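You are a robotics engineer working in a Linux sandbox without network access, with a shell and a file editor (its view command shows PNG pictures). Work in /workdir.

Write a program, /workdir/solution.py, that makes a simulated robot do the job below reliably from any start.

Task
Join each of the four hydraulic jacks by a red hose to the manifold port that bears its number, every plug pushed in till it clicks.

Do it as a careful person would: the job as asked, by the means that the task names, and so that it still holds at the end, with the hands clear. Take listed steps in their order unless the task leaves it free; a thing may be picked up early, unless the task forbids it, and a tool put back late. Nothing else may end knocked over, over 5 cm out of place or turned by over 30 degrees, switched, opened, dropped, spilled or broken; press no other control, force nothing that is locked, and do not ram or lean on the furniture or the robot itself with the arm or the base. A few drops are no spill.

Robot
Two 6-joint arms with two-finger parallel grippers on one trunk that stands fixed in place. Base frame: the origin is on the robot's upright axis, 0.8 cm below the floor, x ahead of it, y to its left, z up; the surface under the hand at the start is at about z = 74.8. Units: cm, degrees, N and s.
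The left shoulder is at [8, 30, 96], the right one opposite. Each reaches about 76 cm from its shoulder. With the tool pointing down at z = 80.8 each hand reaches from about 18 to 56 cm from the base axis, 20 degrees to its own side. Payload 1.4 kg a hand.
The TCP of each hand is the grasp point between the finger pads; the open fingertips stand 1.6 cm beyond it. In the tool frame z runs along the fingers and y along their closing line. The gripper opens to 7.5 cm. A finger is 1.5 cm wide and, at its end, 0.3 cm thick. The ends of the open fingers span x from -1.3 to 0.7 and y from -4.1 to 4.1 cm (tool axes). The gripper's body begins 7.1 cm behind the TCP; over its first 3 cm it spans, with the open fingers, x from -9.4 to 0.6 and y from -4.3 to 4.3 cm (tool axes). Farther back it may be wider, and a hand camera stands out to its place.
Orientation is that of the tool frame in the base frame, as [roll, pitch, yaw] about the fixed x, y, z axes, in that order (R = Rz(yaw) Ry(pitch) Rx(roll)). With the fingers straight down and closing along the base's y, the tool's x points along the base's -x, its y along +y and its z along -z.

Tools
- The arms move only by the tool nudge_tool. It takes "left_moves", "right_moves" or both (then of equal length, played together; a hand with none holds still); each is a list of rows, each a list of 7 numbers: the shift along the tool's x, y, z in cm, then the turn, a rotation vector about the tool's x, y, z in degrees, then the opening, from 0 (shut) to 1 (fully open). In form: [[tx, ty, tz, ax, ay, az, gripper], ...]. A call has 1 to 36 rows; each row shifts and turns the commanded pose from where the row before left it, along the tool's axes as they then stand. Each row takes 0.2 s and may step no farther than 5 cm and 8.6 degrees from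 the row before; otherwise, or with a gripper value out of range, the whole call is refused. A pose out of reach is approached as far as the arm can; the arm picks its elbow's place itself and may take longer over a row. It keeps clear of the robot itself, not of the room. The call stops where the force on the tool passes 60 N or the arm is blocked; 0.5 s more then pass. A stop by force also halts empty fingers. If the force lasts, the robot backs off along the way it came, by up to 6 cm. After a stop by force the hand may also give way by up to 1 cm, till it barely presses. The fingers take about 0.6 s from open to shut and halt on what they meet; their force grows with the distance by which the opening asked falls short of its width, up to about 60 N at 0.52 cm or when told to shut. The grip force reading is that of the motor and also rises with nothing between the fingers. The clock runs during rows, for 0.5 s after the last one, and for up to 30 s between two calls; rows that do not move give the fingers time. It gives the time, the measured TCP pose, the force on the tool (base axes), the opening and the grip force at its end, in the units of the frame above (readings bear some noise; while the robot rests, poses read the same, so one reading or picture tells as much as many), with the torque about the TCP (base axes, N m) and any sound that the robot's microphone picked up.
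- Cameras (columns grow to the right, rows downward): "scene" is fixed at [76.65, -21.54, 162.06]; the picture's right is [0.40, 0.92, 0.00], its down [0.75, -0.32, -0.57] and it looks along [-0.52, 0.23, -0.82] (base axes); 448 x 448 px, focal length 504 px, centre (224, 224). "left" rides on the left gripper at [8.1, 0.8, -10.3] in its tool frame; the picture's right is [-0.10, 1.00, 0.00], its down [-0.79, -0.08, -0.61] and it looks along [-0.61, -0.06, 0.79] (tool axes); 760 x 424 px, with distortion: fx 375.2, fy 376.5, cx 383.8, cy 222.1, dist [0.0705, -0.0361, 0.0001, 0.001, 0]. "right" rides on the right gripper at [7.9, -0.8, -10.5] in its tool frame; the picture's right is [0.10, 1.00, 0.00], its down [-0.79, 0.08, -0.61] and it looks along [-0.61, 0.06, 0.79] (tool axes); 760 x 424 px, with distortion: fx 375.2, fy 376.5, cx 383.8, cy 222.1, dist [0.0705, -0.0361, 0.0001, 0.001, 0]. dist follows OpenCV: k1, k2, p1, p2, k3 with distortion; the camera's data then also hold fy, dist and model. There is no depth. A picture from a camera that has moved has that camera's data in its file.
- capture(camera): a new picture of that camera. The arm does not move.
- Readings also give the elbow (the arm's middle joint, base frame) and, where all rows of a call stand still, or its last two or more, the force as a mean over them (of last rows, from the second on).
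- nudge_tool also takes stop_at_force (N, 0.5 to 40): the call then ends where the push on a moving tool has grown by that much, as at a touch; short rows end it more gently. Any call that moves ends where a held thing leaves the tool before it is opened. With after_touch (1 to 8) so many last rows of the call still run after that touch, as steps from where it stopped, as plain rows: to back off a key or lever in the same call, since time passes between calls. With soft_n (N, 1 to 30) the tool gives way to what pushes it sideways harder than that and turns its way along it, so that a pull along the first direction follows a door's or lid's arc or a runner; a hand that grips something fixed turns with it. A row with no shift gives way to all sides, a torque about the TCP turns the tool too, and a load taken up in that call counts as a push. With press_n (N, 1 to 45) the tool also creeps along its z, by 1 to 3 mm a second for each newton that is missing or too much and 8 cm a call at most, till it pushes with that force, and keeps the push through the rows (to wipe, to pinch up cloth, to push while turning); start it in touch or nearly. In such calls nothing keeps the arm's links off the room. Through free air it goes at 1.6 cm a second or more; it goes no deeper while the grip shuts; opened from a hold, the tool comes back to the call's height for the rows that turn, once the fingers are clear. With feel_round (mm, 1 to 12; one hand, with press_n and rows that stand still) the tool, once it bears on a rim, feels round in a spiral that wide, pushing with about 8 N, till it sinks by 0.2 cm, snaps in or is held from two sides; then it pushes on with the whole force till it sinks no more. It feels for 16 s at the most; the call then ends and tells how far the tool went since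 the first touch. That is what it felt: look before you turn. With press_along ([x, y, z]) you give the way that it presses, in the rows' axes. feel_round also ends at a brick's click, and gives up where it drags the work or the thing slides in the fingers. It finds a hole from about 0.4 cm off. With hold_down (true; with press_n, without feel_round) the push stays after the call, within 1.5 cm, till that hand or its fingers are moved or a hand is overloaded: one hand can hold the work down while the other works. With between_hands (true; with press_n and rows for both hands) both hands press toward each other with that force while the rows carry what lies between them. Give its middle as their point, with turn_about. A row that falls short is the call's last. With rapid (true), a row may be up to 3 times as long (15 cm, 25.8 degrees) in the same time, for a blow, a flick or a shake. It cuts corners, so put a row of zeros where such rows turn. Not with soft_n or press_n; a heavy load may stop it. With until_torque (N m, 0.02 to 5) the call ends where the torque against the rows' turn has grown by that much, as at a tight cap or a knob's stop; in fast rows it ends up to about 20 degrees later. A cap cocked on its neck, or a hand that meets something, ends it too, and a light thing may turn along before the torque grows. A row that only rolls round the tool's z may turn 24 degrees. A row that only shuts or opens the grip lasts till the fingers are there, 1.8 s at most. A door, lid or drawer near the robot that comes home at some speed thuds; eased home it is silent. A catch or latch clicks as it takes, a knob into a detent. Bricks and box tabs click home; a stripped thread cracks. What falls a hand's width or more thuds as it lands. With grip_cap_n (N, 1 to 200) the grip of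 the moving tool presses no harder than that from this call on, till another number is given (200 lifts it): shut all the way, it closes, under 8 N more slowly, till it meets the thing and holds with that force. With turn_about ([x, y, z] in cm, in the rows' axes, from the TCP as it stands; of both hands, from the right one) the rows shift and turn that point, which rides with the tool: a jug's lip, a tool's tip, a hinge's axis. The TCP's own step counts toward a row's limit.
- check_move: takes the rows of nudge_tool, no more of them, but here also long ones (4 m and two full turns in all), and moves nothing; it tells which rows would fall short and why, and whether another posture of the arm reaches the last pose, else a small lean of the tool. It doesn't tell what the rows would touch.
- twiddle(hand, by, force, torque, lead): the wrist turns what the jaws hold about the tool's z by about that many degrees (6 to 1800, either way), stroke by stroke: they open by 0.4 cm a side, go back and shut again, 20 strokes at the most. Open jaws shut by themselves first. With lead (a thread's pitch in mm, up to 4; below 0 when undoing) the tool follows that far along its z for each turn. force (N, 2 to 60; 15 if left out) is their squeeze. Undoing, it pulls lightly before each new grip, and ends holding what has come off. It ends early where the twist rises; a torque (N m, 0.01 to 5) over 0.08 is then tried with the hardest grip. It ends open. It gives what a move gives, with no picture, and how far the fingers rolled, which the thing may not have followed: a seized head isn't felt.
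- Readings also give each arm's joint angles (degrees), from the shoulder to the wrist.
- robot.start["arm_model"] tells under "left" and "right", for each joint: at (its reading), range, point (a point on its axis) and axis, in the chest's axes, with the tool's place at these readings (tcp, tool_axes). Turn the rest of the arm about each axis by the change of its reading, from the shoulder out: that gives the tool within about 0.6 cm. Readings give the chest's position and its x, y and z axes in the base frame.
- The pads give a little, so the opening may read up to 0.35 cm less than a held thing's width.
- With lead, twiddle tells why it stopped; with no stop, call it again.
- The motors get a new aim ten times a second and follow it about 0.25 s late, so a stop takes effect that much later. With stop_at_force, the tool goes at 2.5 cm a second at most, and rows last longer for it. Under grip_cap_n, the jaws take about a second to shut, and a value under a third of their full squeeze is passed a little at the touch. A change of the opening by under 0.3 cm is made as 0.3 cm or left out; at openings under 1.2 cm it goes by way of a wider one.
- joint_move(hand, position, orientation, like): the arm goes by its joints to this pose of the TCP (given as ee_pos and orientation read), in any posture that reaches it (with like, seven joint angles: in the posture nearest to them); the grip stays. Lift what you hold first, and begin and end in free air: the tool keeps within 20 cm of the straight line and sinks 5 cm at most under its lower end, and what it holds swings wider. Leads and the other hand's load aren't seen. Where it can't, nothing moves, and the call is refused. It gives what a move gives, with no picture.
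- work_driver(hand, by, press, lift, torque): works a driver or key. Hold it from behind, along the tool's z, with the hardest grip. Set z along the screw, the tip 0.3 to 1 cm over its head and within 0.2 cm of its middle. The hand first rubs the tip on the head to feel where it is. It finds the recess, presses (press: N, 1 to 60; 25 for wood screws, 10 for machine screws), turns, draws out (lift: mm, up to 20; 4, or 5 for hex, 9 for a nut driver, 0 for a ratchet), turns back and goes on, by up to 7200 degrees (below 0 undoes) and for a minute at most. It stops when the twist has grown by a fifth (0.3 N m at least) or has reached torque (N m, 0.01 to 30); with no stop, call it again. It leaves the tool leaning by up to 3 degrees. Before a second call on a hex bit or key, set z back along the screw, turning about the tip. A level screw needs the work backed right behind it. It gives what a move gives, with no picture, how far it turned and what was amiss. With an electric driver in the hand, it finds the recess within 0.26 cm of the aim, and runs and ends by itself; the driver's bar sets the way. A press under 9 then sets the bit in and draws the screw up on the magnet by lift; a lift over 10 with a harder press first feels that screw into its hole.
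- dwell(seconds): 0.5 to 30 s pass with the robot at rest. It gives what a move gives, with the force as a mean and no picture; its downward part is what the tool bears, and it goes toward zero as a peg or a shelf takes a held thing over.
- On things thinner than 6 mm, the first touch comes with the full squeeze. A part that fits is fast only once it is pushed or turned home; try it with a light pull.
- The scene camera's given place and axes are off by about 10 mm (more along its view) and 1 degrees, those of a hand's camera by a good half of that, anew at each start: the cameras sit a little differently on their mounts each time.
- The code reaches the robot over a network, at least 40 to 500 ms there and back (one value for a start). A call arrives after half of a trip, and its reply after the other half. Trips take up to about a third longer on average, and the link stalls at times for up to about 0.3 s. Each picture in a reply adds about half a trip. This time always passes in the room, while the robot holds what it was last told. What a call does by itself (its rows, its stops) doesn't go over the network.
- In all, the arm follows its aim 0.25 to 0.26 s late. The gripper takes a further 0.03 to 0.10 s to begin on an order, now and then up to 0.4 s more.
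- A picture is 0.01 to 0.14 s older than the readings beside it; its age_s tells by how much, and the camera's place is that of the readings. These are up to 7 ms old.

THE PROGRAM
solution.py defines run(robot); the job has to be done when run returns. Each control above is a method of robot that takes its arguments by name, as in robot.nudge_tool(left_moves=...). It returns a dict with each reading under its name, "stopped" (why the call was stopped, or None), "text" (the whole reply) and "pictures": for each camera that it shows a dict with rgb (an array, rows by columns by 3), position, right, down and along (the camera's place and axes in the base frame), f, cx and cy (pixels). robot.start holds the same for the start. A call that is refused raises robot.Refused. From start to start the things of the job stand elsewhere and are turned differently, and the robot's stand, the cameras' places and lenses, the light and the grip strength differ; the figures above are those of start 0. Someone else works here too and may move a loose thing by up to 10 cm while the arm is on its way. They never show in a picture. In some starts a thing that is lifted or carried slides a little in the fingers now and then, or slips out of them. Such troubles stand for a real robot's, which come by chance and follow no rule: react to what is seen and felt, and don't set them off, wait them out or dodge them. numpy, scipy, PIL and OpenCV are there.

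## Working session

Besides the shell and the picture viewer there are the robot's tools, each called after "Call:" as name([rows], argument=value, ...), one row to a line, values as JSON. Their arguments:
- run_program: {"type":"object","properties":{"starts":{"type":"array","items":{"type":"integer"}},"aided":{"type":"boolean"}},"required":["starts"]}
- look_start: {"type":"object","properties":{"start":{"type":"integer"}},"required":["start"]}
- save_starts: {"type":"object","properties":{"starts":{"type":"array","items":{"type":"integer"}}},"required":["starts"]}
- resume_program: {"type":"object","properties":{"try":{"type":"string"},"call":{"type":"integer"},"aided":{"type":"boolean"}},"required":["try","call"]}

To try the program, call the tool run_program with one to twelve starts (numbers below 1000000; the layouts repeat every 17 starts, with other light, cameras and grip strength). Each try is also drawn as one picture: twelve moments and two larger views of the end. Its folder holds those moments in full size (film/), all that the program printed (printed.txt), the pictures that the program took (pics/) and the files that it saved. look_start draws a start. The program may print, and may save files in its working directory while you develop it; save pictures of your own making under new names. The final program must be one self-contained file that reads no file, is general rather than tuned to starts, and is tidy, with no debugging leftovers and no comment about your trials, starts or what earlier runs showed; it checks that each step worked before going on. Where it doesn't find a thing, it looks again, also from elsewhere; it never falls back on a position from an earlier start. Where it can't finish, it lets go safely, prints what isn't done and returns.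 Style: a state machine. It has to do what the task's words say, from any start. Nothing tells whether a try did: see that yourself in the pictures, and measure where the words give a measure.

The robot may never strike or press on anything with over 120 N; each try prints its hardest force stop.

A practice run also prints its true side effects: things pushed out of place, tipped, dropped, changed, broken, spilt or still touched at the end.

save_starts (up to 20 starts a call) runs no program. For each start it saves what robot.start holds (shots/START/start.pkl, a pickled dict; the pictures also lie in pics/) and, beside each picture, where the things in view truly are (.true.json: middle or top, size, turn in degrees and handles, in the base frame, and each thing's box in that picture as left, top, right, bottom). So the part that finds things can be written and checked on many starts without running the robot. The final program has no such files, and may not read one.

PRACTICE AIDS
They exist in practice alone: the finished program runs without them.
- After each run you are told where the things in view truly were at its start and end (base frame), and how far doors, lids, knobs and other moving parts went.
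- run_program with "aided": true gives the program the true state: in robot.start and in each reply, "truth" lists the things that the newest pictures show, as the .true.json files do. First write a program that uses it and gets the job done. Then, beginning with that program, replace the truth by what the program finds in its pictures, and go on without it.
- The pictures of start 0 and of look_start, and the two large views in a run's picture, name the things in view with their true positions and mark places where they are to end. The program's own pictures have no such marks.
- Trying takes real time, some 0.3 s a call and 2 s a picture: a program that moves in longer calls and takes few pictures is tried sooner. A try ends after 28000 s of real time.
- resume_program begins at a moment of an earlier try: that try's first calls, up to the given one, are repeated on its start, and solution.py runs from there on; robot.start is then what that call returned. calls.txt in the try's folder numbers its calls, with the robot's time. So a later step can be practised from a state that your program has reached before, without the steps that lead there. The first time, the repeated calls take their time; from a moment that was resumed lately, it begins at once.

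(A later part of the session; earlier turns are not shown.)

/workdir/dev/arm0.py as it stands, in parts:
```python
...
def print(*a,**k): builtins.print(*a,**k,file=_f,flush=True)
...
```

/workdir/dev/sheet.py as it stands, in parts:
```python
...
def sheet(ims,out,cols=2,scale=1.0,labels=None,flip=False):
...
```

```bash
cd /workdir; ls; ls parts dev runs; cat parts/a_geometry.py parts/b_rig.py
```

```text
dev
parts
pics
runs
shots
solution.py
start0
v
dev:
__pycache__
arm0.py
ba.pkl
base.py
build.sh
cam.py
digits.py
fing0.py
fing1.py
fing2.py
kin.py
obs.pkl
recon.py
recon2.py
recon3.py
sheet.py
sol.py
t_reach.py
t_rig.py

parts:
a_geometry.py
b_rig.py
c_model.py

runs:
002_start0
003_start0
004_start0
004_start11
004_start12
004_start2
004_start3
005_start0
import itertools

import cv2
import numpy as np
from scipy import ndimage
from scipy.optimize import linear_sum_assignment
from scipy.spatial.transform import Rotation

# ---------------------------------------------------------------- geometry

EX, EY, EZ = np.eye(3)


def rot(vector):
    """Rotation matrix of a rotation vector in degrees."""
    return cv2.Rodrigues(np.radians(np.asarray(vector, float)))[0]


def rotvec(matrix):
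    return Rotation.from_matrix(matrix).as_rotvec(degrees=True)


def pose(rotation=None, position=(0, 0, 0)):
    T = np.eye(4)
    if rotation is not None:
        T[:3, :3] = rotation
    T[:3, 3] = position
    return T


def twist(values):
    """Pose of a shift (three values, cm) and a turn (three values, degrees)."""
    return pose(rot(values[3:6]), values[:3])


def inv(T):
    return pose(T[:3, :3].T, -T[:3, :3].T @ T[:3, 3])


def apply(T, points):
    return np.asarray(points, float) @ T[:3, :3].T + T[:3, 3]


def shifted(T, shift):
    return pose(T[:3, :3], T[:3, 3] + shift)


def unit(v):
    v = np.asarray(v, float)
    return v / np.maximum(np.linalg.norm(v, axis=-1, keepdims=True), 1e-12)


def wrap(angle):
    return (angle + 180) % 360 - 180


def hand_axes(tilt, yaw=0.0, lean=0.0):
    """Fingers down, tipped forward by tilt, leaned sideways by lean, heading along yaw."""
    return rot(EZ * yaw) @ rot(EX * lean) @ rot(-EY * tilt) @ np.diag([-1.0, 1.0, -1.0])


def robust_fit(residuals, x0, prior_mean, prior_info, scale, rounds=6):
    """Gauss-Newton fit with Cauchy weights and a Gaussian prior; gives the estimate and its information."""
    x = np.array(x0, float)
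    for _ in range(rounds):
        r = residuals(x)
        J = np.stack([(residuals(x + step) - r) / 1e-3 for step in np.eye(len(x)) * 1e-3], -1)
        w = 1 / (1 + (r / scale) ** 2)
        info = J.T @ (J * w[:, None]) + prior_info
        step = np.linalg.solve(info, J.T @ (w * r) + prior_info @ (x - prior_mean))
        x = x - step
        if np.abs(step).max() < 2e-3:
            break
    return x, info


class View:
    """A picture with its lens model; T is the camera's pose in the frame that it is used in."""

    def __init__(self, picture):
        self.rgb = np.asarray(picture["rgb"], np.uint8)
        axes = np.array([picture["right"], picture["down"], picture["along"]], float).T
        self.given = pose(Rotation.from_matrix(axes).as_matrix(), picture["position"])
        self.T = self.given
        self.K = np.array([[picture["f"], 0, picture["cx"]],
                           [0, picture.get("fy", picture["f"]), picture["cy"]], [0, 0, 1]], float)
        self.dist = np.array(picture.get("dist", np.zeros(5)), float)
        self.size = np.array(self.rgb.shape[1::-1])
        self.clear = np.ones(self.rgb.shape[:2], np.uint8)

    def project(self, points, T=None):
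        T = self.T if T is None else T
        q = (np.asarray(points, float) - T[:3, 3]) @ T[:3, :3]
        depth = np.maximum(q[..., 2], 0.05)
        x, y = q[..., 0] / depth, q[..., 1] / depth
        k1, k2, p1, p2, k3 = self.dist
        r2 = np.minimum(x * x + y * y, 2.0)
        k = 1 + r2 * (k1 + r2 * (k2 + r2 * k3))
        u = x * k + 2 * p1 * x * y + p2 * (r2 + 2 * x * x)
        v = y * k + 2 * p2 * x * y + p1 * (r2 + 2 * y * y)
        return np.stack([u * self.K[0, 0] + self.K[0, 2], v * self.K[1, 1] + self.K[1, 2]], -1)

    def rays(self, pixels):
        flat = cv2.undistortPoints(np.asarray(pixels, float).reshape(-1, 1, 2), self.K, self.dist).reshape(-1, 2)
        return unit(np.c_[flat, np.ones(len(flat))] @ self.T[:3, :3].T)

    def sees(self, pixels, margin=0):
        """Whether pixels lie in the picture and are not behind the fingers."""
        inside = np.all((pixels >= margin) & (pixels <= self.size - 1 - margin), -1)
        at = np.clip(np.rint(pixels), 0, self.size - 1).astype(int)
        return inside & (self.clear[at[..., 1], at[..., 0]] > 0)


def sample(image, pixels):
    """Bilinear samples of an image at an array of pixel positions of any shape."""
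    flat = np.asarray(pixels, np.float32).reshape(-1, 2)
    count = len(flat)
    flat = np.concatenate([flat, np.zeros((-count % 1024, 2), np.float32)]).reshape(-1, 1024, 2)
    values = cv2.remap(image, flat, None, cv2.INTER_LINEAR, borderMode=cv2.BORDER_REPLICATE)
    return values.reshape((-1,) + image.shape[2:])[:count].reshape(pixels.shape[:-1] + image.shape[2:])


# ---------------------------------------------------------------- the rig
# Rig frame: origin midway along the line of the socket mouths, x into the sockets, y to the left, z up.

TABLE_Z = -4.8
SOCKET_Y = np.array([25.0, 16.0, 6.9, 2.3, -2.3, -6.9, -16.0, -25.0])
IS_JACK = np.abs(SOCKET_Y) > 10
MOUTHS = np.outer(SOCKET_Y, EY)
LABELS = MOUTHS + np.where(IS_JACK[:, None], [1.8, 0, 2.72], [3.25, 0, 2.95])
LABEL_SIZE = np.where(IS_JACK, 2.35, 2.23)
GLYPHS = """
.....+##+..... ..-++##++-.... ....++##++-... .......+##+...
...-+####-.... .-#######+-... ..-########-.. ......-####-..
..-######-.... .+##+--+##+... ..+##+--+##+.. ......+####-..
..+#--+##-.... -##+...-##+... .-##+...-###.. .....+#####-..
..--..+##-.... ----....+#+... ..---....###.. ....-##-+##-..
......+##-.... .......-##+... ........-##+.. ....+#+.+##-..
......+##-.... .......+##-... .....---###-.. ...+##..+##-..
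......+##-.... .....-+##+.... .....+###+-... ..-##-..+##-..
......+##-.... ....-###+..... .....+####+... ..+#+...+##-..
......+##-.... ...-###+...... .......-+##+.. .+##....+##-..
......+##-.... ..-###-....... .........+##-. .###++++###+-.
......+##-.... .-###-........ .--+-....+##-. -############-
......+##-.... -###-......... .+##+....###-. .+++++++###++.
..----###----. +###+----+-... .-###+--+###.. ........+##-..
.-+#########+. +##########-.. ..-########-.. ........+##-..
.-+#########+. +#########+... ...-++###+-... ........+##-..
"""


def label_template(number, size, scale):
    """A white label with its number and a little of the darker ground, at scale pixels to the cm."""
    rows = [line.split()[number - 1] for line in GLYPHS.split("\n") if line]
    card = np.full((26, 26), 0.1, np.float32)
    card[2:24, 2:24] = 1
    left = 7 if number == 2 else 6
    card[5:21, left:left + 14] = [[1 - 0.3 * ".-+#".index(c) for c in row] for row in rows]
    side = 2 * int(0.59 * size * scale) + 1
    grid = (np.indices((side, side))[::-1].transpose(1, 2, 0) - side // 2) * 22 / (size * scale) + 12.5
    return cv2.GaussianBlur(sample(card, grid), (0, 0), 0.6)


def mouth_template(scale):
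    """The dark bore in a socket's steel face."""
    half = int(0.72 * scale)
    radius = np.hypot(*(np.indices((2 * half + 1,) * 2) - half)) / scale
    return np.clip((radius - 0.45) * scale / 1.5 + 0.5, 0, 1).astype(np.float32)


def front_grid(centre, half_width, half_height, scale):
    """Points of an upright patch that faces the robot."""
    across = np.arange(-int(half_width * scale), int(half_width * scale) + 1) / scale
    down = np.arange(-int(half_height * scale), int(half_height * scale) + 1) / scale
    return np.asarray(centre) - across[None, :, None] * EY - down[:, None, None] * EZ


def match_patch(view, image, centre, templates, reach, scale):
    """Looks for upright templates within reach of a point; gives the best pixel and each template's score."""
    half = templates[0].shape[0] // 2
    grid = front_grid(centre, (half + 0.5) / scale + reach, (half + 0.5) / scale + reach, scale)
    pixels = view.project(grid)
    patch = sample(image, pixels)
    maps = [cv2.matchTemplate(patch, t, cv2.TM_CCOEFF_NORMED) for t in templates]
    scores = np.array([m.max() for m in maps])
    best = maps[int(scores.argmax())]
    row, col = np.unravel_index(best.argmax(), best.shape)
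    if not (0 < row < best.shape[0] - 1 and 0 < col < best.shape[1] - 1):
        return None, scores * 0
    if not view.sees(pixels[row + 2:row + 2 * half - 1, col + 2:col + 2 * half - 1], 1).all():
        return None, scores * 0
    peak = [0.5 * (a - c) / min(a - 2 * b + c, -1e-6)
            for a, b, c in (best[row, col - 1:col + 2], best[row - 1:row + 2, col])]
    return view.project(grid[row + half, col + half] - (peak[0] * EY + peak[1] * EZ) / scale), scores


def rig_marks(view, reach, plugged=()):
    """Finds labels and empty bores near where view.T puts them.

    Gives their rig points, their pixels and, by socket, how well each number fits its label."""
    scale = 14
    colour = view.rgb.astype(np.float32)
    blue, grey = cv2.GaussianBlur(colour[..., 2], (0, 0), 0.6), cv2.GaussianBlur(colour.mean(2), (0, 0), 0.6)
    points, pixels, readings = [], [], {}
    for socket in range(8):
        to_camera = view.T[:3, 3] - LABELS[socket]
        if -to_camera[0] < 0.35 * np.linalg.norm(to_camera) or not view.sees(view.project(LABELS[socket]), -40):
            continue
        numbers = [label_template(n, LABEL_SIZE[socket], scale) for n in (1, 2, 3, 4)]
        pixel, scores = match_patch(view, blue, LABELS[socket], numbers, reach, scale)
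        if scores.max() > 0.72:
            points.append(LABELS[socket])
            pixels.append(pixel)
            readings[socket] = scores
        if socket not in plugged:
            pixel, scores = match_patch(view, grey, MOUTHS[socket], [mouth_template(scale)], min(reach, 0.8), scale)
            if scores.max() > 0.72:
                points.append(MOUTHS[socket])
                pixels.append(pixel)
    return np.reshape(points, (-1, 3)), np.reshape(pixels, (-1, 2)), readings


def search_rig(view, ahead):
    """Searches a whole picture for the row of labels, with no guess but that it is about so far ahead.

    view.T is in the base frame. Gives rig points and their pixels, or None."""
    scale = 8
    blue = cv2.GaussianBlur(view.rgb[..., 2].astype(np.float32), (0, 0), 0.6)
    grid = front_grid([ahead, 0, 82], 50, 17, scale)
    pixels = view.project(grid)
    patch = sample(blue, pixels)
    score = np.zeros(patch.shape, np.float32)
    for size, number in itertools.product((1.7, 2.0, 2.3, 2.65, 3.05), (1, 2, 3, 4)):
        template = label_template(number, size, scale)
        half = template.shape[0] // 2
        inner = score[half:-half, half:-half]
        np.maximum(inner, cv2.matchTemplate(patch, template, cv2.TM_CCOEFF_NORMED), out=inner)
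    peaks = (score == ndimage.maximum_filter(score, 13)) & (score > 0.6) & view.sees(pixels, 4)
    order = np.argsort(-score[peaks])[:12]
    spots, worth = pixels[peaks][order], score[peaks][order]
    if len(spots) < 3:
        return None
    rays = view.rays(spots)
    level = view.T[:3, 3] + rays * ((82 - view.T[2, 3]) / np.minimum(rays[:, 2], -0.05))[:, None]
    best, best_pairs = 0, None
    for (a, b), (i, j) in itertools.product(itertools.permutations(range(len(spots)), 2),
                                            itertools.combinations(range(8), 2)):
        seen, model = (level[a] - level[b])[:2], (LABELS[i] - LABELS[j])[:2]
        stretch = complex(*seen) / complex(*model)
        middle = complex(*level[a, :2]) - stretch * complex(*LABELS[i, :2])
        if not (0.75 < abs(stretch) < 1.3 and abs(np.angle(stretch, deg=True)) < 35 and abs(middle.imag) < 22):
            continue
        expected = middle + stretch * (LABELS[:, 0] + 1j * LABELS[:, 1])
        gaps = np.abs(expected[:, None] - (level[:, 0] + 1j * level[:, 1]))
        pairs = [(k, gaps[k].argmin()) for k in range(8) if gaps[k].min() < 1.3]
        total = sum(worth[n] * (1 - 0.3 * gaps[k, n]) for k, n in pairs)
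        if total > best:
            best, best_pairs = total, pairs
    if best_pairs is None or len(best_pairs) < 5:
        return None
    return LABELS[[k for k, _ in best_pairs]], spots[[n for _, n in best_pairs]]
```

```bash
cd /workdir; cat parts/c_model.py; cat dev/arm0.py; cat solution.py; cat dev/sheet.py
```

```text
# ---------------------------------------------------------------- arm model and its calibration

FULL_WIDTH = 7.5
# A finger's outline as its camera sees it: tool x, distance outward from the pad, tool z.
FINGER = np.array([[0.62, 2.06, -4.33], [0.61, 0.75, -1.16], [0.61, 0.26, 1.61], [0.52, 0, 1.6], [-0.5, 0, 1.56],
                   [-3.9, 0.05, -2.1]])


def on_finger(points, side, width):
    return (np.asarray(points, float) + EY * width / 2) * [1, side, 1]


def finger_edges(width):
    """Points on both fingers' outlines and the outlines' directions there, in the tool frame."""
    points, tangents = [], []
    for side in (-1, 1):
        corners = on_finger(FINGER, side, width)
        for a, b, count in zip(corners, corners[1:], (8, 8, 2, 3, 12)):
            points.append(a + np.outer((np.arange(count) + 0.5) / count, b - a))
            tangents.append(np.tile(side * unit(b - a), (count, 1)))
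    return np.vstack(points), np.vstack(tangents)


def edge_normals(view, points, tangents, T=None):
    pixels = view.project(points, T)
    along = unit(view.project(points + 0.02 * tangents, T) - pixels)
    return pixels, np.stack([-along[..., 1], along[..., 0]], -1)


def mask_fingers(view, seat, width, margin):
    """Marks the part of a hand's picture that its own gripper hides."""
    root = [0.5, 0, -7.5]
    faces = ([[0.5, 2.6, -7.5], [0.5, 2.6, -5.3], *FINGER[:4], root], [*FINGER[3:], [-9, 0, -5.5], [-9, 0, -7.5], root],
             [[0.5, 2.6, -5.9], [0.5, -3.7, -5.9], [0.5, -3.7, -7.5], [0.5, 2.6, -7.5]])
    hidden = np.zeros_like(view.clear)
    for side, face in itertools.product((-1, 1), faces):
        corners = on_finger(face, side, width)
        rim = np.vstack([np.linspace(a, b, 6) for a, b in zip(corners, np.roll(corners, -1, 0))])
        cv2.fillPoly(hidden, [np.rint(view.project(rim, seat)).astype(np.int32)], 1)
    view.clear = 1 - cv2.dilate(hidden, cv2.getStructuringElement(cv2.MORPH_ELLIPSE, (2 * margin + 1,) * 2))


class Kinematics:
    """The arm as its readings describe it, in the base frame."""

    def __init__(self, start, side):
        model = start["arm_model"][side]
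        self.used = [i for i, axis in enumerate(model["axis"]) if np.linalg.norm(axis) > 0.5]
        chest = pose(np.array(start["chest axes"]).T, start["chest position"])
        self.home = np.array(model["at"])[self.used]
        self.limits = np.array(model["range"])[self.used]
        self.points = apply(chest, np.array(model["point"])[self.used])
        self.axes = unit(np.array(model["axis"])[self.used] @ chest[:3, :3].T)
        self.tool = chest @ pose(Rotation.from_matrix(np.array(model["tool_axes"]).T).as_matrix(), model["tcp"])

    def forward(self, q):
        """The tool's pose, and the joints' points and axes."""
        T = np.eye(4)
        points, axes = [], []
        for point, axis, angle in zip(self.points, self.axes, q - self.home):
            points.append(apply(T, point))
            axes.append(T[:3, :3] @ axis)
            R = rot(axis * angle)
            T = T @ pose(R, point - R @ point)
        return T @ self.tool, np.array(points), np.array(axes)

    def inverse(self, target, q):
        """Joint angles for a pose, and by how many degrees they stay inside their ranges."""
        q = np.array(q, float)
        for _ in range(40):
            T, points, axes = self.forward(q)
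            error = np.r_[target[:3, 3] - T[:3, 3], 20 * np.radians(rotvec(target[:3, :3] @ T[:3, :3].T))]
            if np.linalg.norm(error) < 0.01:
                return q, min((q - self.limits[:, 0]).min(), (self.limits[:, 1] - q).min())
            J = np.vstack([np.cross(axes, T[:3, 3] - points).T, 20 * axes.T])
            step = np.degrees(np.linalg.solve(J.T @ J + 0.3 * np.eye(len(q)), J.T @ error))
            q += step * min(1, 20 / np.abs(step).max())
        return q, -180.0


class Calibration:
    """What lies between the readings and the truth, kept by a Kalman filter on marks in the pictures.

    State: the base's pose in the rig frame, the joints' offsets, the camera's seat, the joints' present play."""

    BASE, OFFSET, SEAT, PLAY = slice(0, 6), slice(6, 12), slice(12, 18), slice(18, 24)
    PLAY_SPREAD = np.array([0.2, 0.25, 0.25, 0.4, 0.4, 0.4])

    def __init__(self, kinematics):
        self.kinematics = kinematics
        self.x = np.r_[-50, 0, -79.5, np.zeros(21)]
        spread = np.r_[10, 10, 2, 0.3, 0.3, 20, 1, 1.5, 1.5, 2.5, 2.5, 2.5, 0.5, 0.5, 1, [0.5] * 3, self.PLAY_SPREAD]
        self.cov = np.diag(spread ** 2)

    def to_rig(self, q, x=None):
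        """Takes a pose that rides on the hand from the readings' frame to the rig frame."""
        x = self.x if x is None else x
        true = self.kinematics.forward(q + x[self.OFFSET] + x[self.PLAY])[0]
        return twist(x[self.BASE]) @ true @ inv(self.kinematics.forward(q)[0])

    def camera(self, view, x=None):
        x = self.x if x is None else x
        return self.to_rig(view.q, x) @ view.given @ twist(x[self.SEAT])

    def forget_play(self, keep=0.0):
        self.x[self.PLAY] *= keep
        self.cov[self.PLAY] *= keep
        self.cov[:, self.PLAY] *= keep
        self.cov[self.PLAY, self.PLAY] += np.diag((1 - keep ** 2) * self.PLAY_SPREAD ** 2)

    def fit(self, residuals, start):
        """The state that explains these residuals (in units of their noise), and its covariance."""
        x, prior = start, np.linalg.inv(self.cov)
        for scale in (max(2.5, 2 * np.median(np.abs(residuals(x)))), 2.5):
            x, info = robust_fit(residuals, x, self.x, prior, scale)
        return x, np.linalg.inv(info)

    def observe_rig(self, view, plugged=(), first=None):
        """Sets view.T from the rig's marks and learns from them. Gives the marks' count and the labels' readings."""
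        def misses(x):
            return view.project(points, self.camera(view, x)) - pixels

        x = self.x
        if first is not None:
            points, pixels = first
            x = self.fit(lambda x: misses(x).ravel() / 2, x)[0]
        for reach, noise in ((1.8, 1.2), (0.5, 0.5)):
            view.T = self.camera(view, x)
            points, pixels, readings = rig_marks(view, reach, plugged)
            if len(points) < 2:
                view.T = self.camera(view)
                return 0, {}
            x, cov = self.fit(lambda x: misses(x).ravel() / noise, x)
        self.x, self.cov = x, cov
        view.T = self.camera(view)
        view.marks = points, pixels, np.linalg.norm(misses(x), axis=1)
        return int((np.linalg.norm(misses(x), axis=1) < 2).sum()), readings

    def observe_fingers(self, view, seat, width):
        """Learns the camera's seat from the outline of the open fingers. Tells whether they were made out."""
        grey = cv2.GaussianBlur(view.rgb.astype(np.float32).mean(2), (0, 0), 0.7)
        level = np.log(grey + 20)
        points, tangents = finger_edges(width)
        normals = edge_normals(view, points, tangents, seat)[1]
        shift = np.zeros(3)
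        for span in (2.0, 0.5, 0.12):
            shifts = shift + np.array(list(itertools.product(np.linspace(-span, span, 15), repeat=3)))
            pixels, across = view.project(points - shifts[:, None], seat), normals * max(2, 5 * span)
            contrast = np.clip(sample(level, pixels + across) - sample(level, pixels - across), -0.5, 0.5).mean(1)
            shift = shifts[contrast.argmax()]
        if contrast.max() < 0.25:
            return False
        x = self.x.copy()
        x[self.SEAT] = np.r_[seat[:3, :3].T @ shift, 0, 0, 0]
        for reach in (4, 2):
            pixels, normals = edge_normals(view, points, tangents, seat @ twist(x[self.SEAT]))
            steps = np.arange(-reach, reach + 0.1, 0.25)
            line = pixels[:, None] + normals[:, None] * steps[:, None]
            rise = sample(grey, line + 0.75 * normals[:, None]) - sample(grey, line - 0.75 * normals[:, None])
            found, good = pixels + normals * steps[rise.argmax(1), None], rise.max(1) > 8
            x, cov = self.fit(lambda x: np.sum((view.project(points, seat @ twist(x[self.SEAT])) - found) * normals,
                                               1)[good] / 0.5, x)
        self.x, self.cov = x, cov
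        return True

from sol import *
import pickle
np.set_printoptions(precision=2,suppress=True,linewidth=200)
LOG=[]
class Arm:
    def __init__(self, robot, side):
        self.robot, self.side = robot, side
        self.kinematics = Kinematics(robot.start, side)
        self.calibration = Calibration(self.kinematics)
        self.read(robot.start)
        self.opening = min(1,self.width/7.5)
        self.seat = inv(self.reading) @ View(robot.start["pictures"][side]).given
    def read(self, reply):
        self.reply=reply
        self.q = np.array(reply[self.side + "_joint angles"])[self.kinematics.used]
        R = Rotation.from_euler("xyz", reply[self.side + "_orientation"], degrees=True).as_matrix()
        self.reading = pose(R, reply[self.side + "_ee_pos"])
        self.width = reply[self.side + "_width"]
        self.force = np.array(reply[self.side + "_ft_force"])
    def tool(self):
        return self.calibration.to_rig(self.q) @ self.reading
    def solve(self, target):
        c=self.calibration
        q, margin = self.kinematics.inverse(inv(twist(c.x[c.BASE])) @ target, self.q)
        return self.kinematics.forward(q - c.x[c.OFFSET] - c.x[c.PLAY])[0] @ inv(self.kinematics.forward(self.q)[0]) @ self.reading, margin
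    def rows(self, goals, step, turn):
        rows=[]; at=self.reading
        for goal in goals:
            shift, spin = goal[:3,3]-at[:3,3], rotvec(at[:3,:3].T@goal[:3,:3])
            n=int(max(1,np.ceil(np.linalg.norm(shift)/step),np.ceil(np.linalg.norm(spin)/turn)))
            for k in range(n):
                rows.append([*((at[:3,:3]@rot(spin*k/n)).T@shift/n),*(spin/n),self.opening])
            at=goal
        return [[float(v) for v in r] for r in rows]
    def send(self, rows, quiet=False, **kw):
        r=self.robot.nudge_tool(**{self.side+'_moves':rows},**kw); self.read(r)
        extra=[l for l in r['text'].split('\n') if not l.startswith(('left_','right_','chest','clock')) and 'joints allow' not in l]
        T=self.tool()
        if not quiet or extra or r['stopped']: print(self.side,'t',r['clock'],'at',T[:3,3],'F',self.force,'w',self.width,r['stopped'],extra)
        return r
    def go(self, goals, opening=None, step=4.0, turn=8.0, hold=1, base=False, **kw):
        if opening is not None: self.opening=opening
        if not isinstance(goals,list): goals=[goals]
        rows=self.rows([g if base else self.solve(g)[0] for g in goals],step,turn)+[[0,0,0,0,0,0,self.opening]]*hold
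        return self.send(rows,**kw)
    def grip(self, opening, n=3, **kw):
        self.opening=opening
        return self.send([[0,0,0,0,0,0,opening]]*n,**kw)
    def look(self, first=False, plugged=(), tag='', keep=0.0, fingers=False):
        c=self.robot.capture(camera=self.side); v=View(c['pictures'][self.side]); v.q=self.q.copy()
        self.calibration.forget_play(keep)
        cal=self.calibration
        if fingers: print('fingers',cal.observe_fingers(v,self.seat,self.width),cal.x[12:18])
        mask_fingers(v,self.seat@twist(cal.x[cal.SEAT]),self.width,2)
        f=search_rig(v,53) if first else None
        n,rd=self.calibration.observe_rig(v,plugged,f)
        LOG.append(dict(side=self.side,tag=tag,pic=c['pictures'][self.side],q=v.q,T=v.T,n=n,marks=getattr(v,'marks',None),x=self.calibration.x.copy(),truth=c.get('truth'),r={k:w for k,w in self.reply.items() if k!='pictures'},reading=self.reading,tool=self.tool(),clear=np.packbits(v.clear),width=self.width))
        v.n=n; v.truth=c.get('truth')
        return v

import sys,builtins
_f=open('log.txt','w')
def print(*a,**k): builtins.print(*a,**k,file=_f,flush=True)
def plugs_of(a,truth):
    B=twist(a.calibration.x[:6]); out=[]
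    for t in truth['things'] if isinstance(truth,dict) else truth:
        if t['name']=='hose plug': out.append((apply(B,t['centre']),t['yaw']+90+a.calibration.x[5],t['tilt'],t['centre']))
    return out
def calibrate(a,sg):
    a.go(pose(hand_axes(0),[25,sg*22,99]),base=True,opening=1,quiet=True); a.look(fingers=True)
    a.go(pose(hand_axes(10,0),[30,sg*8,100]),base=True,opening=0,quiet=True); v=a.look(True); print(v.n)
    for p,t,y in [([-25,22,20],0,-15),([-9,16,8],25,-30),([-9,14,6],30,20)]:
        a.go(pose(hand_axes(t,sg*y),[p[0],sg*p[1],p[2]]),quiet=True); v=a.look(); print(v.n,a.calibration.x[:18])
import sys; sys.path.insert(0,'/workdir/dev')
from arm0 import *
def run(robot):
  try:
    A={s:Arm(robot,s) for s in ('left','right')}
    A['right'].go(pose(hand_axes(5),[28,-35,100]),base=True,quiet=True)
    a=A['left']; calibrate(a,1)
    a.go(pose(hand_axes(0),[-25,12,20]),quiet=True); v=a.look()
    P=plugs_of(a,v.truth)
    for p in P: print(p)
    def cycle(near,y):
        a.go(pose(hand_axes(0),[-25,12,20]),quiet=True); v=a.look(); P=plugs_of(a,v.truth)
        c,h,t,_=min(P,key=lambda p:np.linalg.norm(p[0][:2]-near)); h=wrap(2*h)/2; print('plug',c,h,t)
        d=rot(EZ*h)@EX
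        G=pose(hand_axes(30,h),np.r_[(c-0.45*d)[:2],TABLE_Z+1.85])
        a.go(shifted(G,EZ*5),opening=0.5); v=a.look(tag='above')
        a.go(shifted(G,EZ*0.5),step=2); a.go(G,step=1); v=a.look(tag='down',keep=0.7); print(G[:3,3],a.tool()[:3,3])
        a.grip(0,4); print(a.reply['left_grip_force']); v=a.look(tag='grip',keep=0.7)
        def held():
            p=min(plugs_of(a,v.truth),key=lambda p:np.linalg.norm(p[0]-a.tool()[:3,3])); print('held',p,'in tool',apply(inv(a.tool()),p[0])); return p
        held()
        a.go(shifted(G,EZ*8),step=2); v=a.look(tag='lift'); p=held()
        off=apply(inv(a.tool()),p[0])
        R=hand_axes(30,0); 
        def at(x): return pose(R,np.array([x,y,0])-R@off)
        a.go([shifted(at(-5),EZ*4),at(-4)],step=2); v=a.look(tag='front'); p=held(); off=apply(inv(a.tool()),p[0]); off[1]=0
        a.go(at(-3.4),step=1); v=a.look(tag='front2',keep=0.7); p=held()
        a.go(at(-3.3),step=1); v=a.look(tag='front2',keep=0.7); p=held()
        fw=list(a.reading[:3,:3].T@(twist(a.calibration.x[:6])[:3,:3].T@EX))
        for k in range(9):
            r=a.send([[0.35*fw[0],0.35*fw[1],0.35*fw[2],0,0,0,0]]+[[0,0,0,0,0,0,0]]*2); v=a.look(tag='push',keep=0.7); p=held()
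            if 'click' in r['text'] or r['stopped']: break
        print(r['text'])
        a.grip(0.45,3); v=a.look(tag='open'); held()
        a.go(shifted(a.tool(),[-2,0,7]),step=2); v=a.look(tag='after')
        for p in plugs_of(a,v.truth): print(p)
    cycle([-3,10],16)
    cycle([-4,3],6.9)
    a.go(pose(hand_axes(0),[-25,12,20]),opening=0,quiet=True); v=a.look()
  finally:
    pickle.dump((robot.start,LOG),open('log.pkl','wb'))
import cv2,numpy as np,sys,glob
def sheet(ims,out,cols=2,scale=1.0,labels=None,flip=False):
    ims=[cv2.imread(i) if isinstance(i,str) else i for i in ims]
    if flip: ims=[i[::-1,::-1].copy() for i in ims]
    h=max(i.shape[0] for i in ims); w=max(i.shape[1] for i in ims)
    rows=(len(ims)+cols-1)//cols
    S=np.zeros((rows*h,cols*w,3),np.uint8)
    for k,i in enumerate(ims):
        if i.ndim==2: i=cv2.cvtColor(i,cv2.COLOR_GRAY2BGR)
        i=i.copy()
        cv2.putText(i,str(labels[k] if labels else k),(4,16),0,0.55,(0,255,255),1)
        S[k//cols*h:k//cols*h+i.shape[0],k%cols*w:k%cols*w+i.shape[1]]=i
    if scale!=1: S=cv2.resize(S,None,fx=scale,fy=scale,interpolation=cv2.INTER_AREA if scale<1 else cv2.INTER_CUBIC)
    cv2.imwrite(out,S)
```

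```bash
cd /workdir; cat runs/005_start0/log.txt | cut -c1-220; python3 -c "
import pickle,sys,numpy as np,cv2
sys.path.insert(0,'dev')
from sheet import sheet
st,L=pickle.load(open('runs/005_start0/log.pkl','rb'))
print([(i,e['tag']) for i,e in enumerate(L)])
idx=[7,8,9,10,11,13,16,22]
sheet([np.asarray(L[i]['pic']['rgb'])[...,::-1] for i in idx],'v/r5.png',2,1.0,[L[i]['tag'] for i in idx],True)
"
```

```text
fingers True [ 0.44  0.84  0.76 -0.23 -0.04 -0.08]
11
3 [-49.37   0.14 -79.77   0.03  -0.07  -2.19  -0.    -0.2    0.1    0.44   2.19  -1.04   0.44   0.84   0.76  -0.23  -0.03  -0.08]
7 [-49.12   0.46 -79.43   0.04  -0.05  -2.71   0.     0.01   0.17   0.83   1.89  -0.53   0.44   0.84   0.76  -0.23  -0.05  -0.08]
6 [-49.11   0.36 -79.46   0.04  -0.05  -2.53  -0.     0.08   0.06   0.93   1.88  -0.69   0.44   0.84   0.76  -0.23  -0.04  -0.08]
(array([-6.13, 22.51, -3.62]), np.float64(13.403009700574462), 90, [42.0, 24.1, 75.8])
(array([-7.27, 28.16, -3.62]), np.float64(7.4030097005744615), 90, [40.6, 29.7, 75.8])
(array([-3.88,  1.38, -3.63]), np.float64(-11.596990299425538), 90, [45.2, 3.1, 75.8])
(array([-2.57,  8.33, -3.62]), np.float64(-5.5969902994255385), 90, [46.2, 10.1, 75.8])
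(array([-9.84, -1.95, -3.44]), np.float64(199.40300970057447), 99, [39.4, -0.5, 76.0])
(array([-9.49, -5.17, -3.64]), np.float64(165.40300970057447), 90, [39.9, -3.7, 75.8])
(array([ -9.25, -15.39,  -3.45]), np.float64(-17.59699029942554), 76, [40.6, -13.9, 76.0])
(array([-11.48, -22.6 ,  -3.66]), np.float64(-44.59699029942554), 90, [38.7, -21.2, 75.8])
plug [-2.61  8.33 -3.64] -5.603123760580004 90
left t 17.8 at [-3.51  8.09  2.45] F [ 0.1  0.4 -0.5] w 3.8 None []
left t 19.4 at [-2.7   8.26 -2.21] F [ 0.4 -1.1  0.9] w 3.8 None []
left t 20.4 at [-3.02  8.4  -2.99] F [0.7 0.6 1. ] w 3.8 None []
[-3.06  8.37 -2.95] [-2.97  8.39 -2.95]
left t 22.1 at [-2.91  8.33 -2.92] F [-0.4 -0.5  0.5] w 2.17 None []
59.9
held (array([-2.63,  7.69, -3.56]), np.float64(-8.659335826338685), 90, [46.1, 9.5, 75.8]) in tool [ 0.03 -0.63  0.71]
left t 24.0 at [-3.19  8.73  4.06] F [ 1.   0.4 -2. ] w 2.17 None []
held (array([-2.97,  8.1 ,  3.43]), np.float64(-8.73022152745818), 89, [45.7, 9.9, 82.7]) in tool [-0.   -0.61  0.61]
left t 26.6 at [-4.09 16.49  1.25] F [ 1.2 -1.3 -0.6] w 2.13 None []
held (array([-3.67, 15.81,  0.79]), np.float64(-2.79256833542559), 91, [44.6, 17.6, 80.0]) in tool [-0.1  -0.65  0.68]
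left t 27.7 at [-4.08 16.18  0.23] F [-1.1  0.4  0. ] w 2.13 None []
held (array([-3.55, 15.74, -0.14]), np.float64(-2.7918747857916846), 90, [44.7, 17.5, 79.0]) in tool [-0.22 -0.62  0.6 ]
left t 28.9 at [-3.61 15.87  0.62] F [ 1.   0.1 -1. ] w 2.13 None []
held (array([-3.06, 15.21,  0.17]), np.float64(-2.807574413540874), 90, [45.2, 17.0, 79.3]) in tool [-0.28 -0.62  0.64]
left t 30.2 at [-3.35 15.81  0.58] F [-0.7  0.4 -0.2] w 2.13 None []
held (array([-2.86, 15.08,  0.18]), np.float64(-1.8059295192934188), 91, [45.4, 16.9, 79.3]) in tool [-0.21 -0.69  0.63]
left t 31.6 at [-2.92 15.71  0.69] F [-1.8  0.7 -0.9] w 2.13 None []
held (array([-2.46, 14.95,  0.29]), np.float64(-1.8460758029107507), 91, [45.8, 16.8, 79.4]) in tool [-0.24 -0.64  0.6 ]
left t 33.0 at [-2.81 15.63  0.56] F [-0.8  0.6 -0.4] w 2.13 None []
held (array([-2.26, 14.94,  0.2 ]), np.float64(-1.8502080486720844), 90, [46.0, 16.8, 79.3]) in tool [-0.32 -0.7   0.59]
left t 34.3 at [-2.79 15.67  0.34] F [-1.8  0.   0.1] w 2.13 None []
held (array([-2.25, 14.94, -0.09]), np.float64(-1.8512165173340973), 90, [46.0, 16.8, 79.0]) in tool [-0.26 -0.73  0.65]
left t 35.7 at [-2.79 15.71  0.13] F [-2.1 -0.2 -0.3] w 2.13 None []
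held (array([-2.26, 14.95, -0.28]), np.float64(-1.8544371467463394), 89, [46.0, 16.8, 78.8]) in tool [-0.29 -0.76  0.59]
left t 37.0 at [-2.77 15.7  -0.06] F [-2.2 -0.4 -0.2] w 2.13 None []
held (array([-2.25, 14.92, -0.48]), np.float64(-1.8812732961717975), 88, [46.0, 16.8, 78.6]) in tool [-0.3  -0.73  0.63]
left t 38.4 at [-2.77 15.7  -0.23] F [-3.1 -0.3 -0.9] w 2.09 None []
held (array([-2.24, 15.02, -0.57]), np.float64(-1.8866499730674393), 88, [46.0, 16.9, 78.5]) in tool [-0.34 -0.68  0.54]
left t 39.8 at [-2.76 15.72 -0.28] F [-3.2 -0.2 -0.4] w 2.09 None []
held (array([-2.24, 15.02, -0.56]), np.float64(-1.8937637108946683), 87, [46.0, 16.9, 78.5]) in tool [-0.35 -0.69  0.48]
left t 41.1 at [-2.58 15.66 -0.44] F [-3.   0.  -2.3] w 2.09 None []
held (array([-2.15, 14.92, -0.75]), np.float64(-1.890409022170307), 86, [46.1, 16.8, 78.3]) in tool [-0.3  -0.75  0.47]
clock: 41.1
left_ee_pos: [46.34, 16.78, 79.24]
left_orientation: [-178.0, 27.1, -177.4]
left_ft_force: [-3.0, 0.0, -2.3]
left_mean force: [-3.63, 0.15, -1.71]
left_torque: [-0.01, 0.06, 0.01]
left_width: 2.09
left_grip_force: 59.9
left_joint angles: [19.2, 31.7, 0.0, 110.7, 11.4, 97.8, 19.5]
left_elbow: [21.02, 24.8, 118.5]
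right_ee_pos: [27.91, -34.97, 99.85]
right_orientation: [180.0, 4.6, 179.8]
right_ft_force: [0.1, 0.8, -0.7]
right_mean force: [-0.18, 0.13, -0.33]
right_torque: [-0.04, 0.01, -0.04]
right_width: 7.49
right_grip_force: 0.1
right_joint angles: [-11.3, -5.0, 0.0, 104.6, 75.9, 89.2, -11.0]
right_elbow: [5.7, -29.9, 122.3]
left joints allow a turn about the tool's z of: [140.0, -100.0]
chest position: [-0.0, -0.0, 96.0]
chest axes: [[1.0, 0.0, 0.0], [0.0, 1.0, 0.0], [0.0, 0.0, 1.0]]
left t 42.7 at [-1.69 15.51 -0.21] F [-1.6  0.3 -1.3] w 3.38 None []
held (array([-1.98, 14.3 , -3.22]), np.float64(-8.914036052501293), 90, [46.3, 16.2, 75.8]) in tool [ 1.69 -1.2   2.56]
left t 44.4 at [-2.85 15.59  7.23] F [-1.1  1.1 -0.1] w 3.38 None []
(array([-5.9 , 22.42, -3.25]), np.float64(13.179084786249133), 90, [42.0, 24.1, 75.8])
(array([-7.02, 28.08, -3.26]), np.float64(7.179084786249133), 90, [40.6, 29.7, 75.8])
(array([-6.11,  3.81, -3.23]), np.float64(-27.820915213750865), 90, [42.7, 5.5, 75.8])
(array([-1.99, 14.32, -3.24]), np.float64(-8.820915213750867), 90, [46.3, 16.2, 75.8])
(array([-9.7 , -2.02, -3.02]), np.float64(199.17908478624912), 99, [39.4, -0.5, 76.0])
(array([-9.36, -5.25, -3.21]), np.float64(165.17908478624912), 90, [39.9, -3.7, 75.8])
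(array([ -9.16, -15.47,  -3.  ]), np.float64(-17.820915213750865), 76, [40.6, -13.9, 76.0])
(array([-11.42, -22.67,  -3.19]), np.float64(-44.820915213750865), 90, [38.7, -21.2, 75.8])
plug [-6.1   3.79 -3.21] -27.84551936203856 90
left t 49.1 at [-6.72  3.91  2.65] F [-0.8 -0.1  1.4] w 3.8 None []
left t 50.7 at [-6.28  3.93 -2.39] F [-0.3 -0.9  0.2] w 3.8 None []
left t 51.7 at [-6.47  3.96 -2.89] F [-2.7  1.1  4. ] w 3.8 None []
[-6.5   4.   -2.95] [-6.46  3.94 -2.87]
left t 53.4 at [-6.47  3.95 -2.86] F [-0.3  0.2  0.4] w 2.13 None []
60.4
held (array([-6.32,  3.51, -3.21]), np.float64(-30.83532528957524), 90, [42.5, 5.2, 75.8]) in tool [-0.1  -0.32  0.48]
left t 55.1 at [-6.73  4.25  4.1 ] F [ 0.1  0.  -0.8] w 2.13 None []
held (array([-6.67,  4.03,  3.68]), np.float64(-29.79342919580569), 89, [42.1, 5.7, 82.7]) in tool [ 0.01 -0.32  0.39]
left t 57.4 at [-4.07  7.01  1.  ] F [ 0.5 -0.7  1.4] w 2.13 None []
held (array([-4.16,  6.11,  0.68]), np.float64(-2.772183963197784), 90, [44.5, 7.9, 79.7]) in tool [ 0.2  -0.73  0.29]
left t 58.8 at [-3.71  7.15  0.09] F [-0.3 -0.2  0.5] w 2.13 None []
held (array([-3.63,  6.48, -0.22]), np.float64(-1.7525409719488776), 90, [45.0, 8.3, 78.8]) in tool [ 0.1  -0.68  0.37]
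left t 59.9 at [-2.97  6.72  0.43] F [ 0.7 -1.1 -1.4] w 2.13 None []
held (array([-2.95,  6.04, -0.02]), np.float64(-1.7381532618072715), 91, [45.7, 7.9, 79.0]) in tool [ 0.11 -0.67  0.3 ]
left t 61.3 at [-2.86  6.81  0.16] F [-1.5  0.1 -1. ] w 2.13 None []
held (array([-2.84,  6.13, -0.03]), np.float64(-1.7198798326937261), 91, [45.8, 8.0, 79.0]) in tool [ 0.13 -0.67  0.18]
left t 62.6 at [-2.39  6.73  0.22] F [-1.8 -0.5 -0.6] w 2.13 None []
held (array([-2.34,  6.01, -0.13]), np.float64(-1.7146749882104535), 91, [46.3, 7.9, 78.9]) in tool [ 0.12 -0.73  0.37]
left t 64.0 at [-2.38  6.8   0.08] F [-1.3 -0.1 -0.5] w 2.13 None []
held (array([-2.33,  6.1 , -0.23]), np.float64(-1.708453624620644), 90, [46.3, 8.0, 78.8]) in tool [ 0.1  -0.69  0.28]
left t 65.3 at [-2.38  6.81 -0.05] F [-2.8  0.1 -0.5] w 2.13 None []
held (array([-2.33,  6.1 , -0.33]), np.float64(-1.707259349185175), 89, [46.3, 8.0, 78.7]) in tool [ 0.07 -0.69  0.28]
left t 66.7 at [-2.37  6.82 -0.1 ] F [-3.  -0.3 -0.8] w 2.13 None []
held (array([-2.33,  6.1 , -0.43]), np.float64(-1.7077523088334274), 89, [46.3, 8.0, 78.6]) in tool [ 0.09 -0.72  0.31]
left t 68.1 at [-2.38  6.87 -0.34] F [-3.4  0.9 -0.1] w 2.09 None []
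held (array([-2.33,  6.09, -0.63]), np.float64(-1.7074534614793122), 88, [46.3, 8.0, 78.4]) in tool [ 0.08 -0.76  0.28]
left t 69.4 at [-2.31  6.83 -0.42] F [-3.2  0.4 -2.6] w 2.09 None []
held (array([-2.33,  6.09, -0.72]), np.float64(-1.7123459906935046), 87, [46.3, 8.0, 78.3]) in tool [ 0.09 -0.74  0.26]
left t 70.8 at [-1.98  7.01 -0.58] F [-3.6  0.8 -1.4] w 2.09 None []
held (array([-1.92,  6.27, -0.82]), np.float64(-1.708278875472613), 87, [46.7, 8.2, 78.2]) in tool [ 0.06 -0.77  0.23]
left t 72.1 at [-1.96  7.06 -0.57] F [-4.4  1.2  0.4] w 2.09 None []
held (array([-2.02,  6.27, -0.82]), np.float64(-1.7107057136041837), 86, [46.6, 8.2, 78.2]) in tool [ 0.15 -0.76  0.21]
clock: 72.1
left_ee_pos: [47.21, 8.09, 79.15]
left_orientation: [-178.2, 27.1, -177.4]
left_ft_force: [-4.4, 1.2, 0.4]
left_mean force: [-6.38, 1.56, -0.04]
left_torque: [-0.07, -0.14, -0.01]
left_width: 2.09
left_grip_force: 59.4
left_joint angles: [29.9, 39.9, 0.0, 96.3, 19.5, 102.6, 29.3]
left_elbow: [22.41, 20.6, 116.2]
right_ee_pos: [27.91, -34.97, 99.85]
right_orientation: [180.0, 4.6, 179.8]
right_ft_force: [-0.1, 0.5, -1.0]
right_mean force: [-0.13, 0.1, -0.87]
right_torque: [0.0, 0.0, -0.03]
right_width: 7.49
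right_grip_force: 0.1
right_joint angles: [-11.3, -5.0, 0.0, 104.6, 75.9, 89.2, -11.0]
right_elbow: [5.7, -29.9, 122.3]
left joints allow a turn about the tool's z of: [150.0, -90.0]
chest position: [-0.01, -0.0, 96.0]
chest axes: [[1.0, 0.0, 0.0001], [0.0, 1.0, 0.0], [-0.0001, 0.0, 1.0]]
left t 73.7 at [-0.84  6.86 -0.24] F [-2.   0.3 -0.4] w 3.38 None []
held (array([-2.03,  6.56, -3.21]), np.float64(4.258047353277682), 90, [46.6, 8.5, 75.8]) in tool [ 2.43 -0.31  2.03]
left t 75.5 at [-2.03  6.67  6.77] F [ 1.5 -1.7 -0.2] w 3.38 None []
(array([-5.89, 22.36, -3.25]), np.float64(13.280566634790608), 90, [42.0, 24.1, 75.8])
(array([-7.02, 28.02, -3.27]), np.float64(7.280566634790608), 90, [40.6, 29.7, 75.8])
(array([-2.03,  6.56, -3.22]), np.float64(4.280566634790608), 90, [46.6, 8.5, 75.8])
(array([-2.98, 13.92, -3.23]), np.float64(7.280566634790608), 90, [45.3, 15.8, 75.8])
(array([-9.65, -2.09, -2.99]), np.float64(199.2805666347906), 99, [39.4, -0.5, 76.0])
(array([-9.3 , -5.31, -3.18]), np.float64(165.2805666347906), 90, [39.9, -3.7, 75.8])
(array([ -9.09, -15.53,  -2.96]), np.float64(-17.71943336520939), 76, [40.6, -13.9, 76.0])
(array([-11.33, -22.73,  -3.14]), np.float64(-44.71943336520939), 90, [38.7, -21.2, 75.8])
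[(0, ''), (1, ''), (2, ''), (3, ''), (4, ''), (5, ''), (6, ''), (7, 'above'), (8, 'down'), (9, 'grip'), (10, 'lift'), (11, 'front'), (12, 'front2'), (13, 'front2'), (14, 'push'), (15, 'push'), (16, 'push'), (17, 'push'), (18, 'push'), (19, 'push'), (20, 'push'), (21, 'push'), (22, 'push'), (23, 'open'), (24, 'after'), (25, ''), (26, 'above'), (27, 'down'), (28, 'grip'), (29, 'lift'), (30, 'front'), (31, 'front2'), (32, 'front2'), (33, 'push'), (34, 'push'), (35, 'push'), (36, 'push'), (37, 'push'), (38, 'push'), (39, 'push'), (40, 'push'), (41, 'push'), (42, 'open'), (43, 'after'), (44, '')]
```

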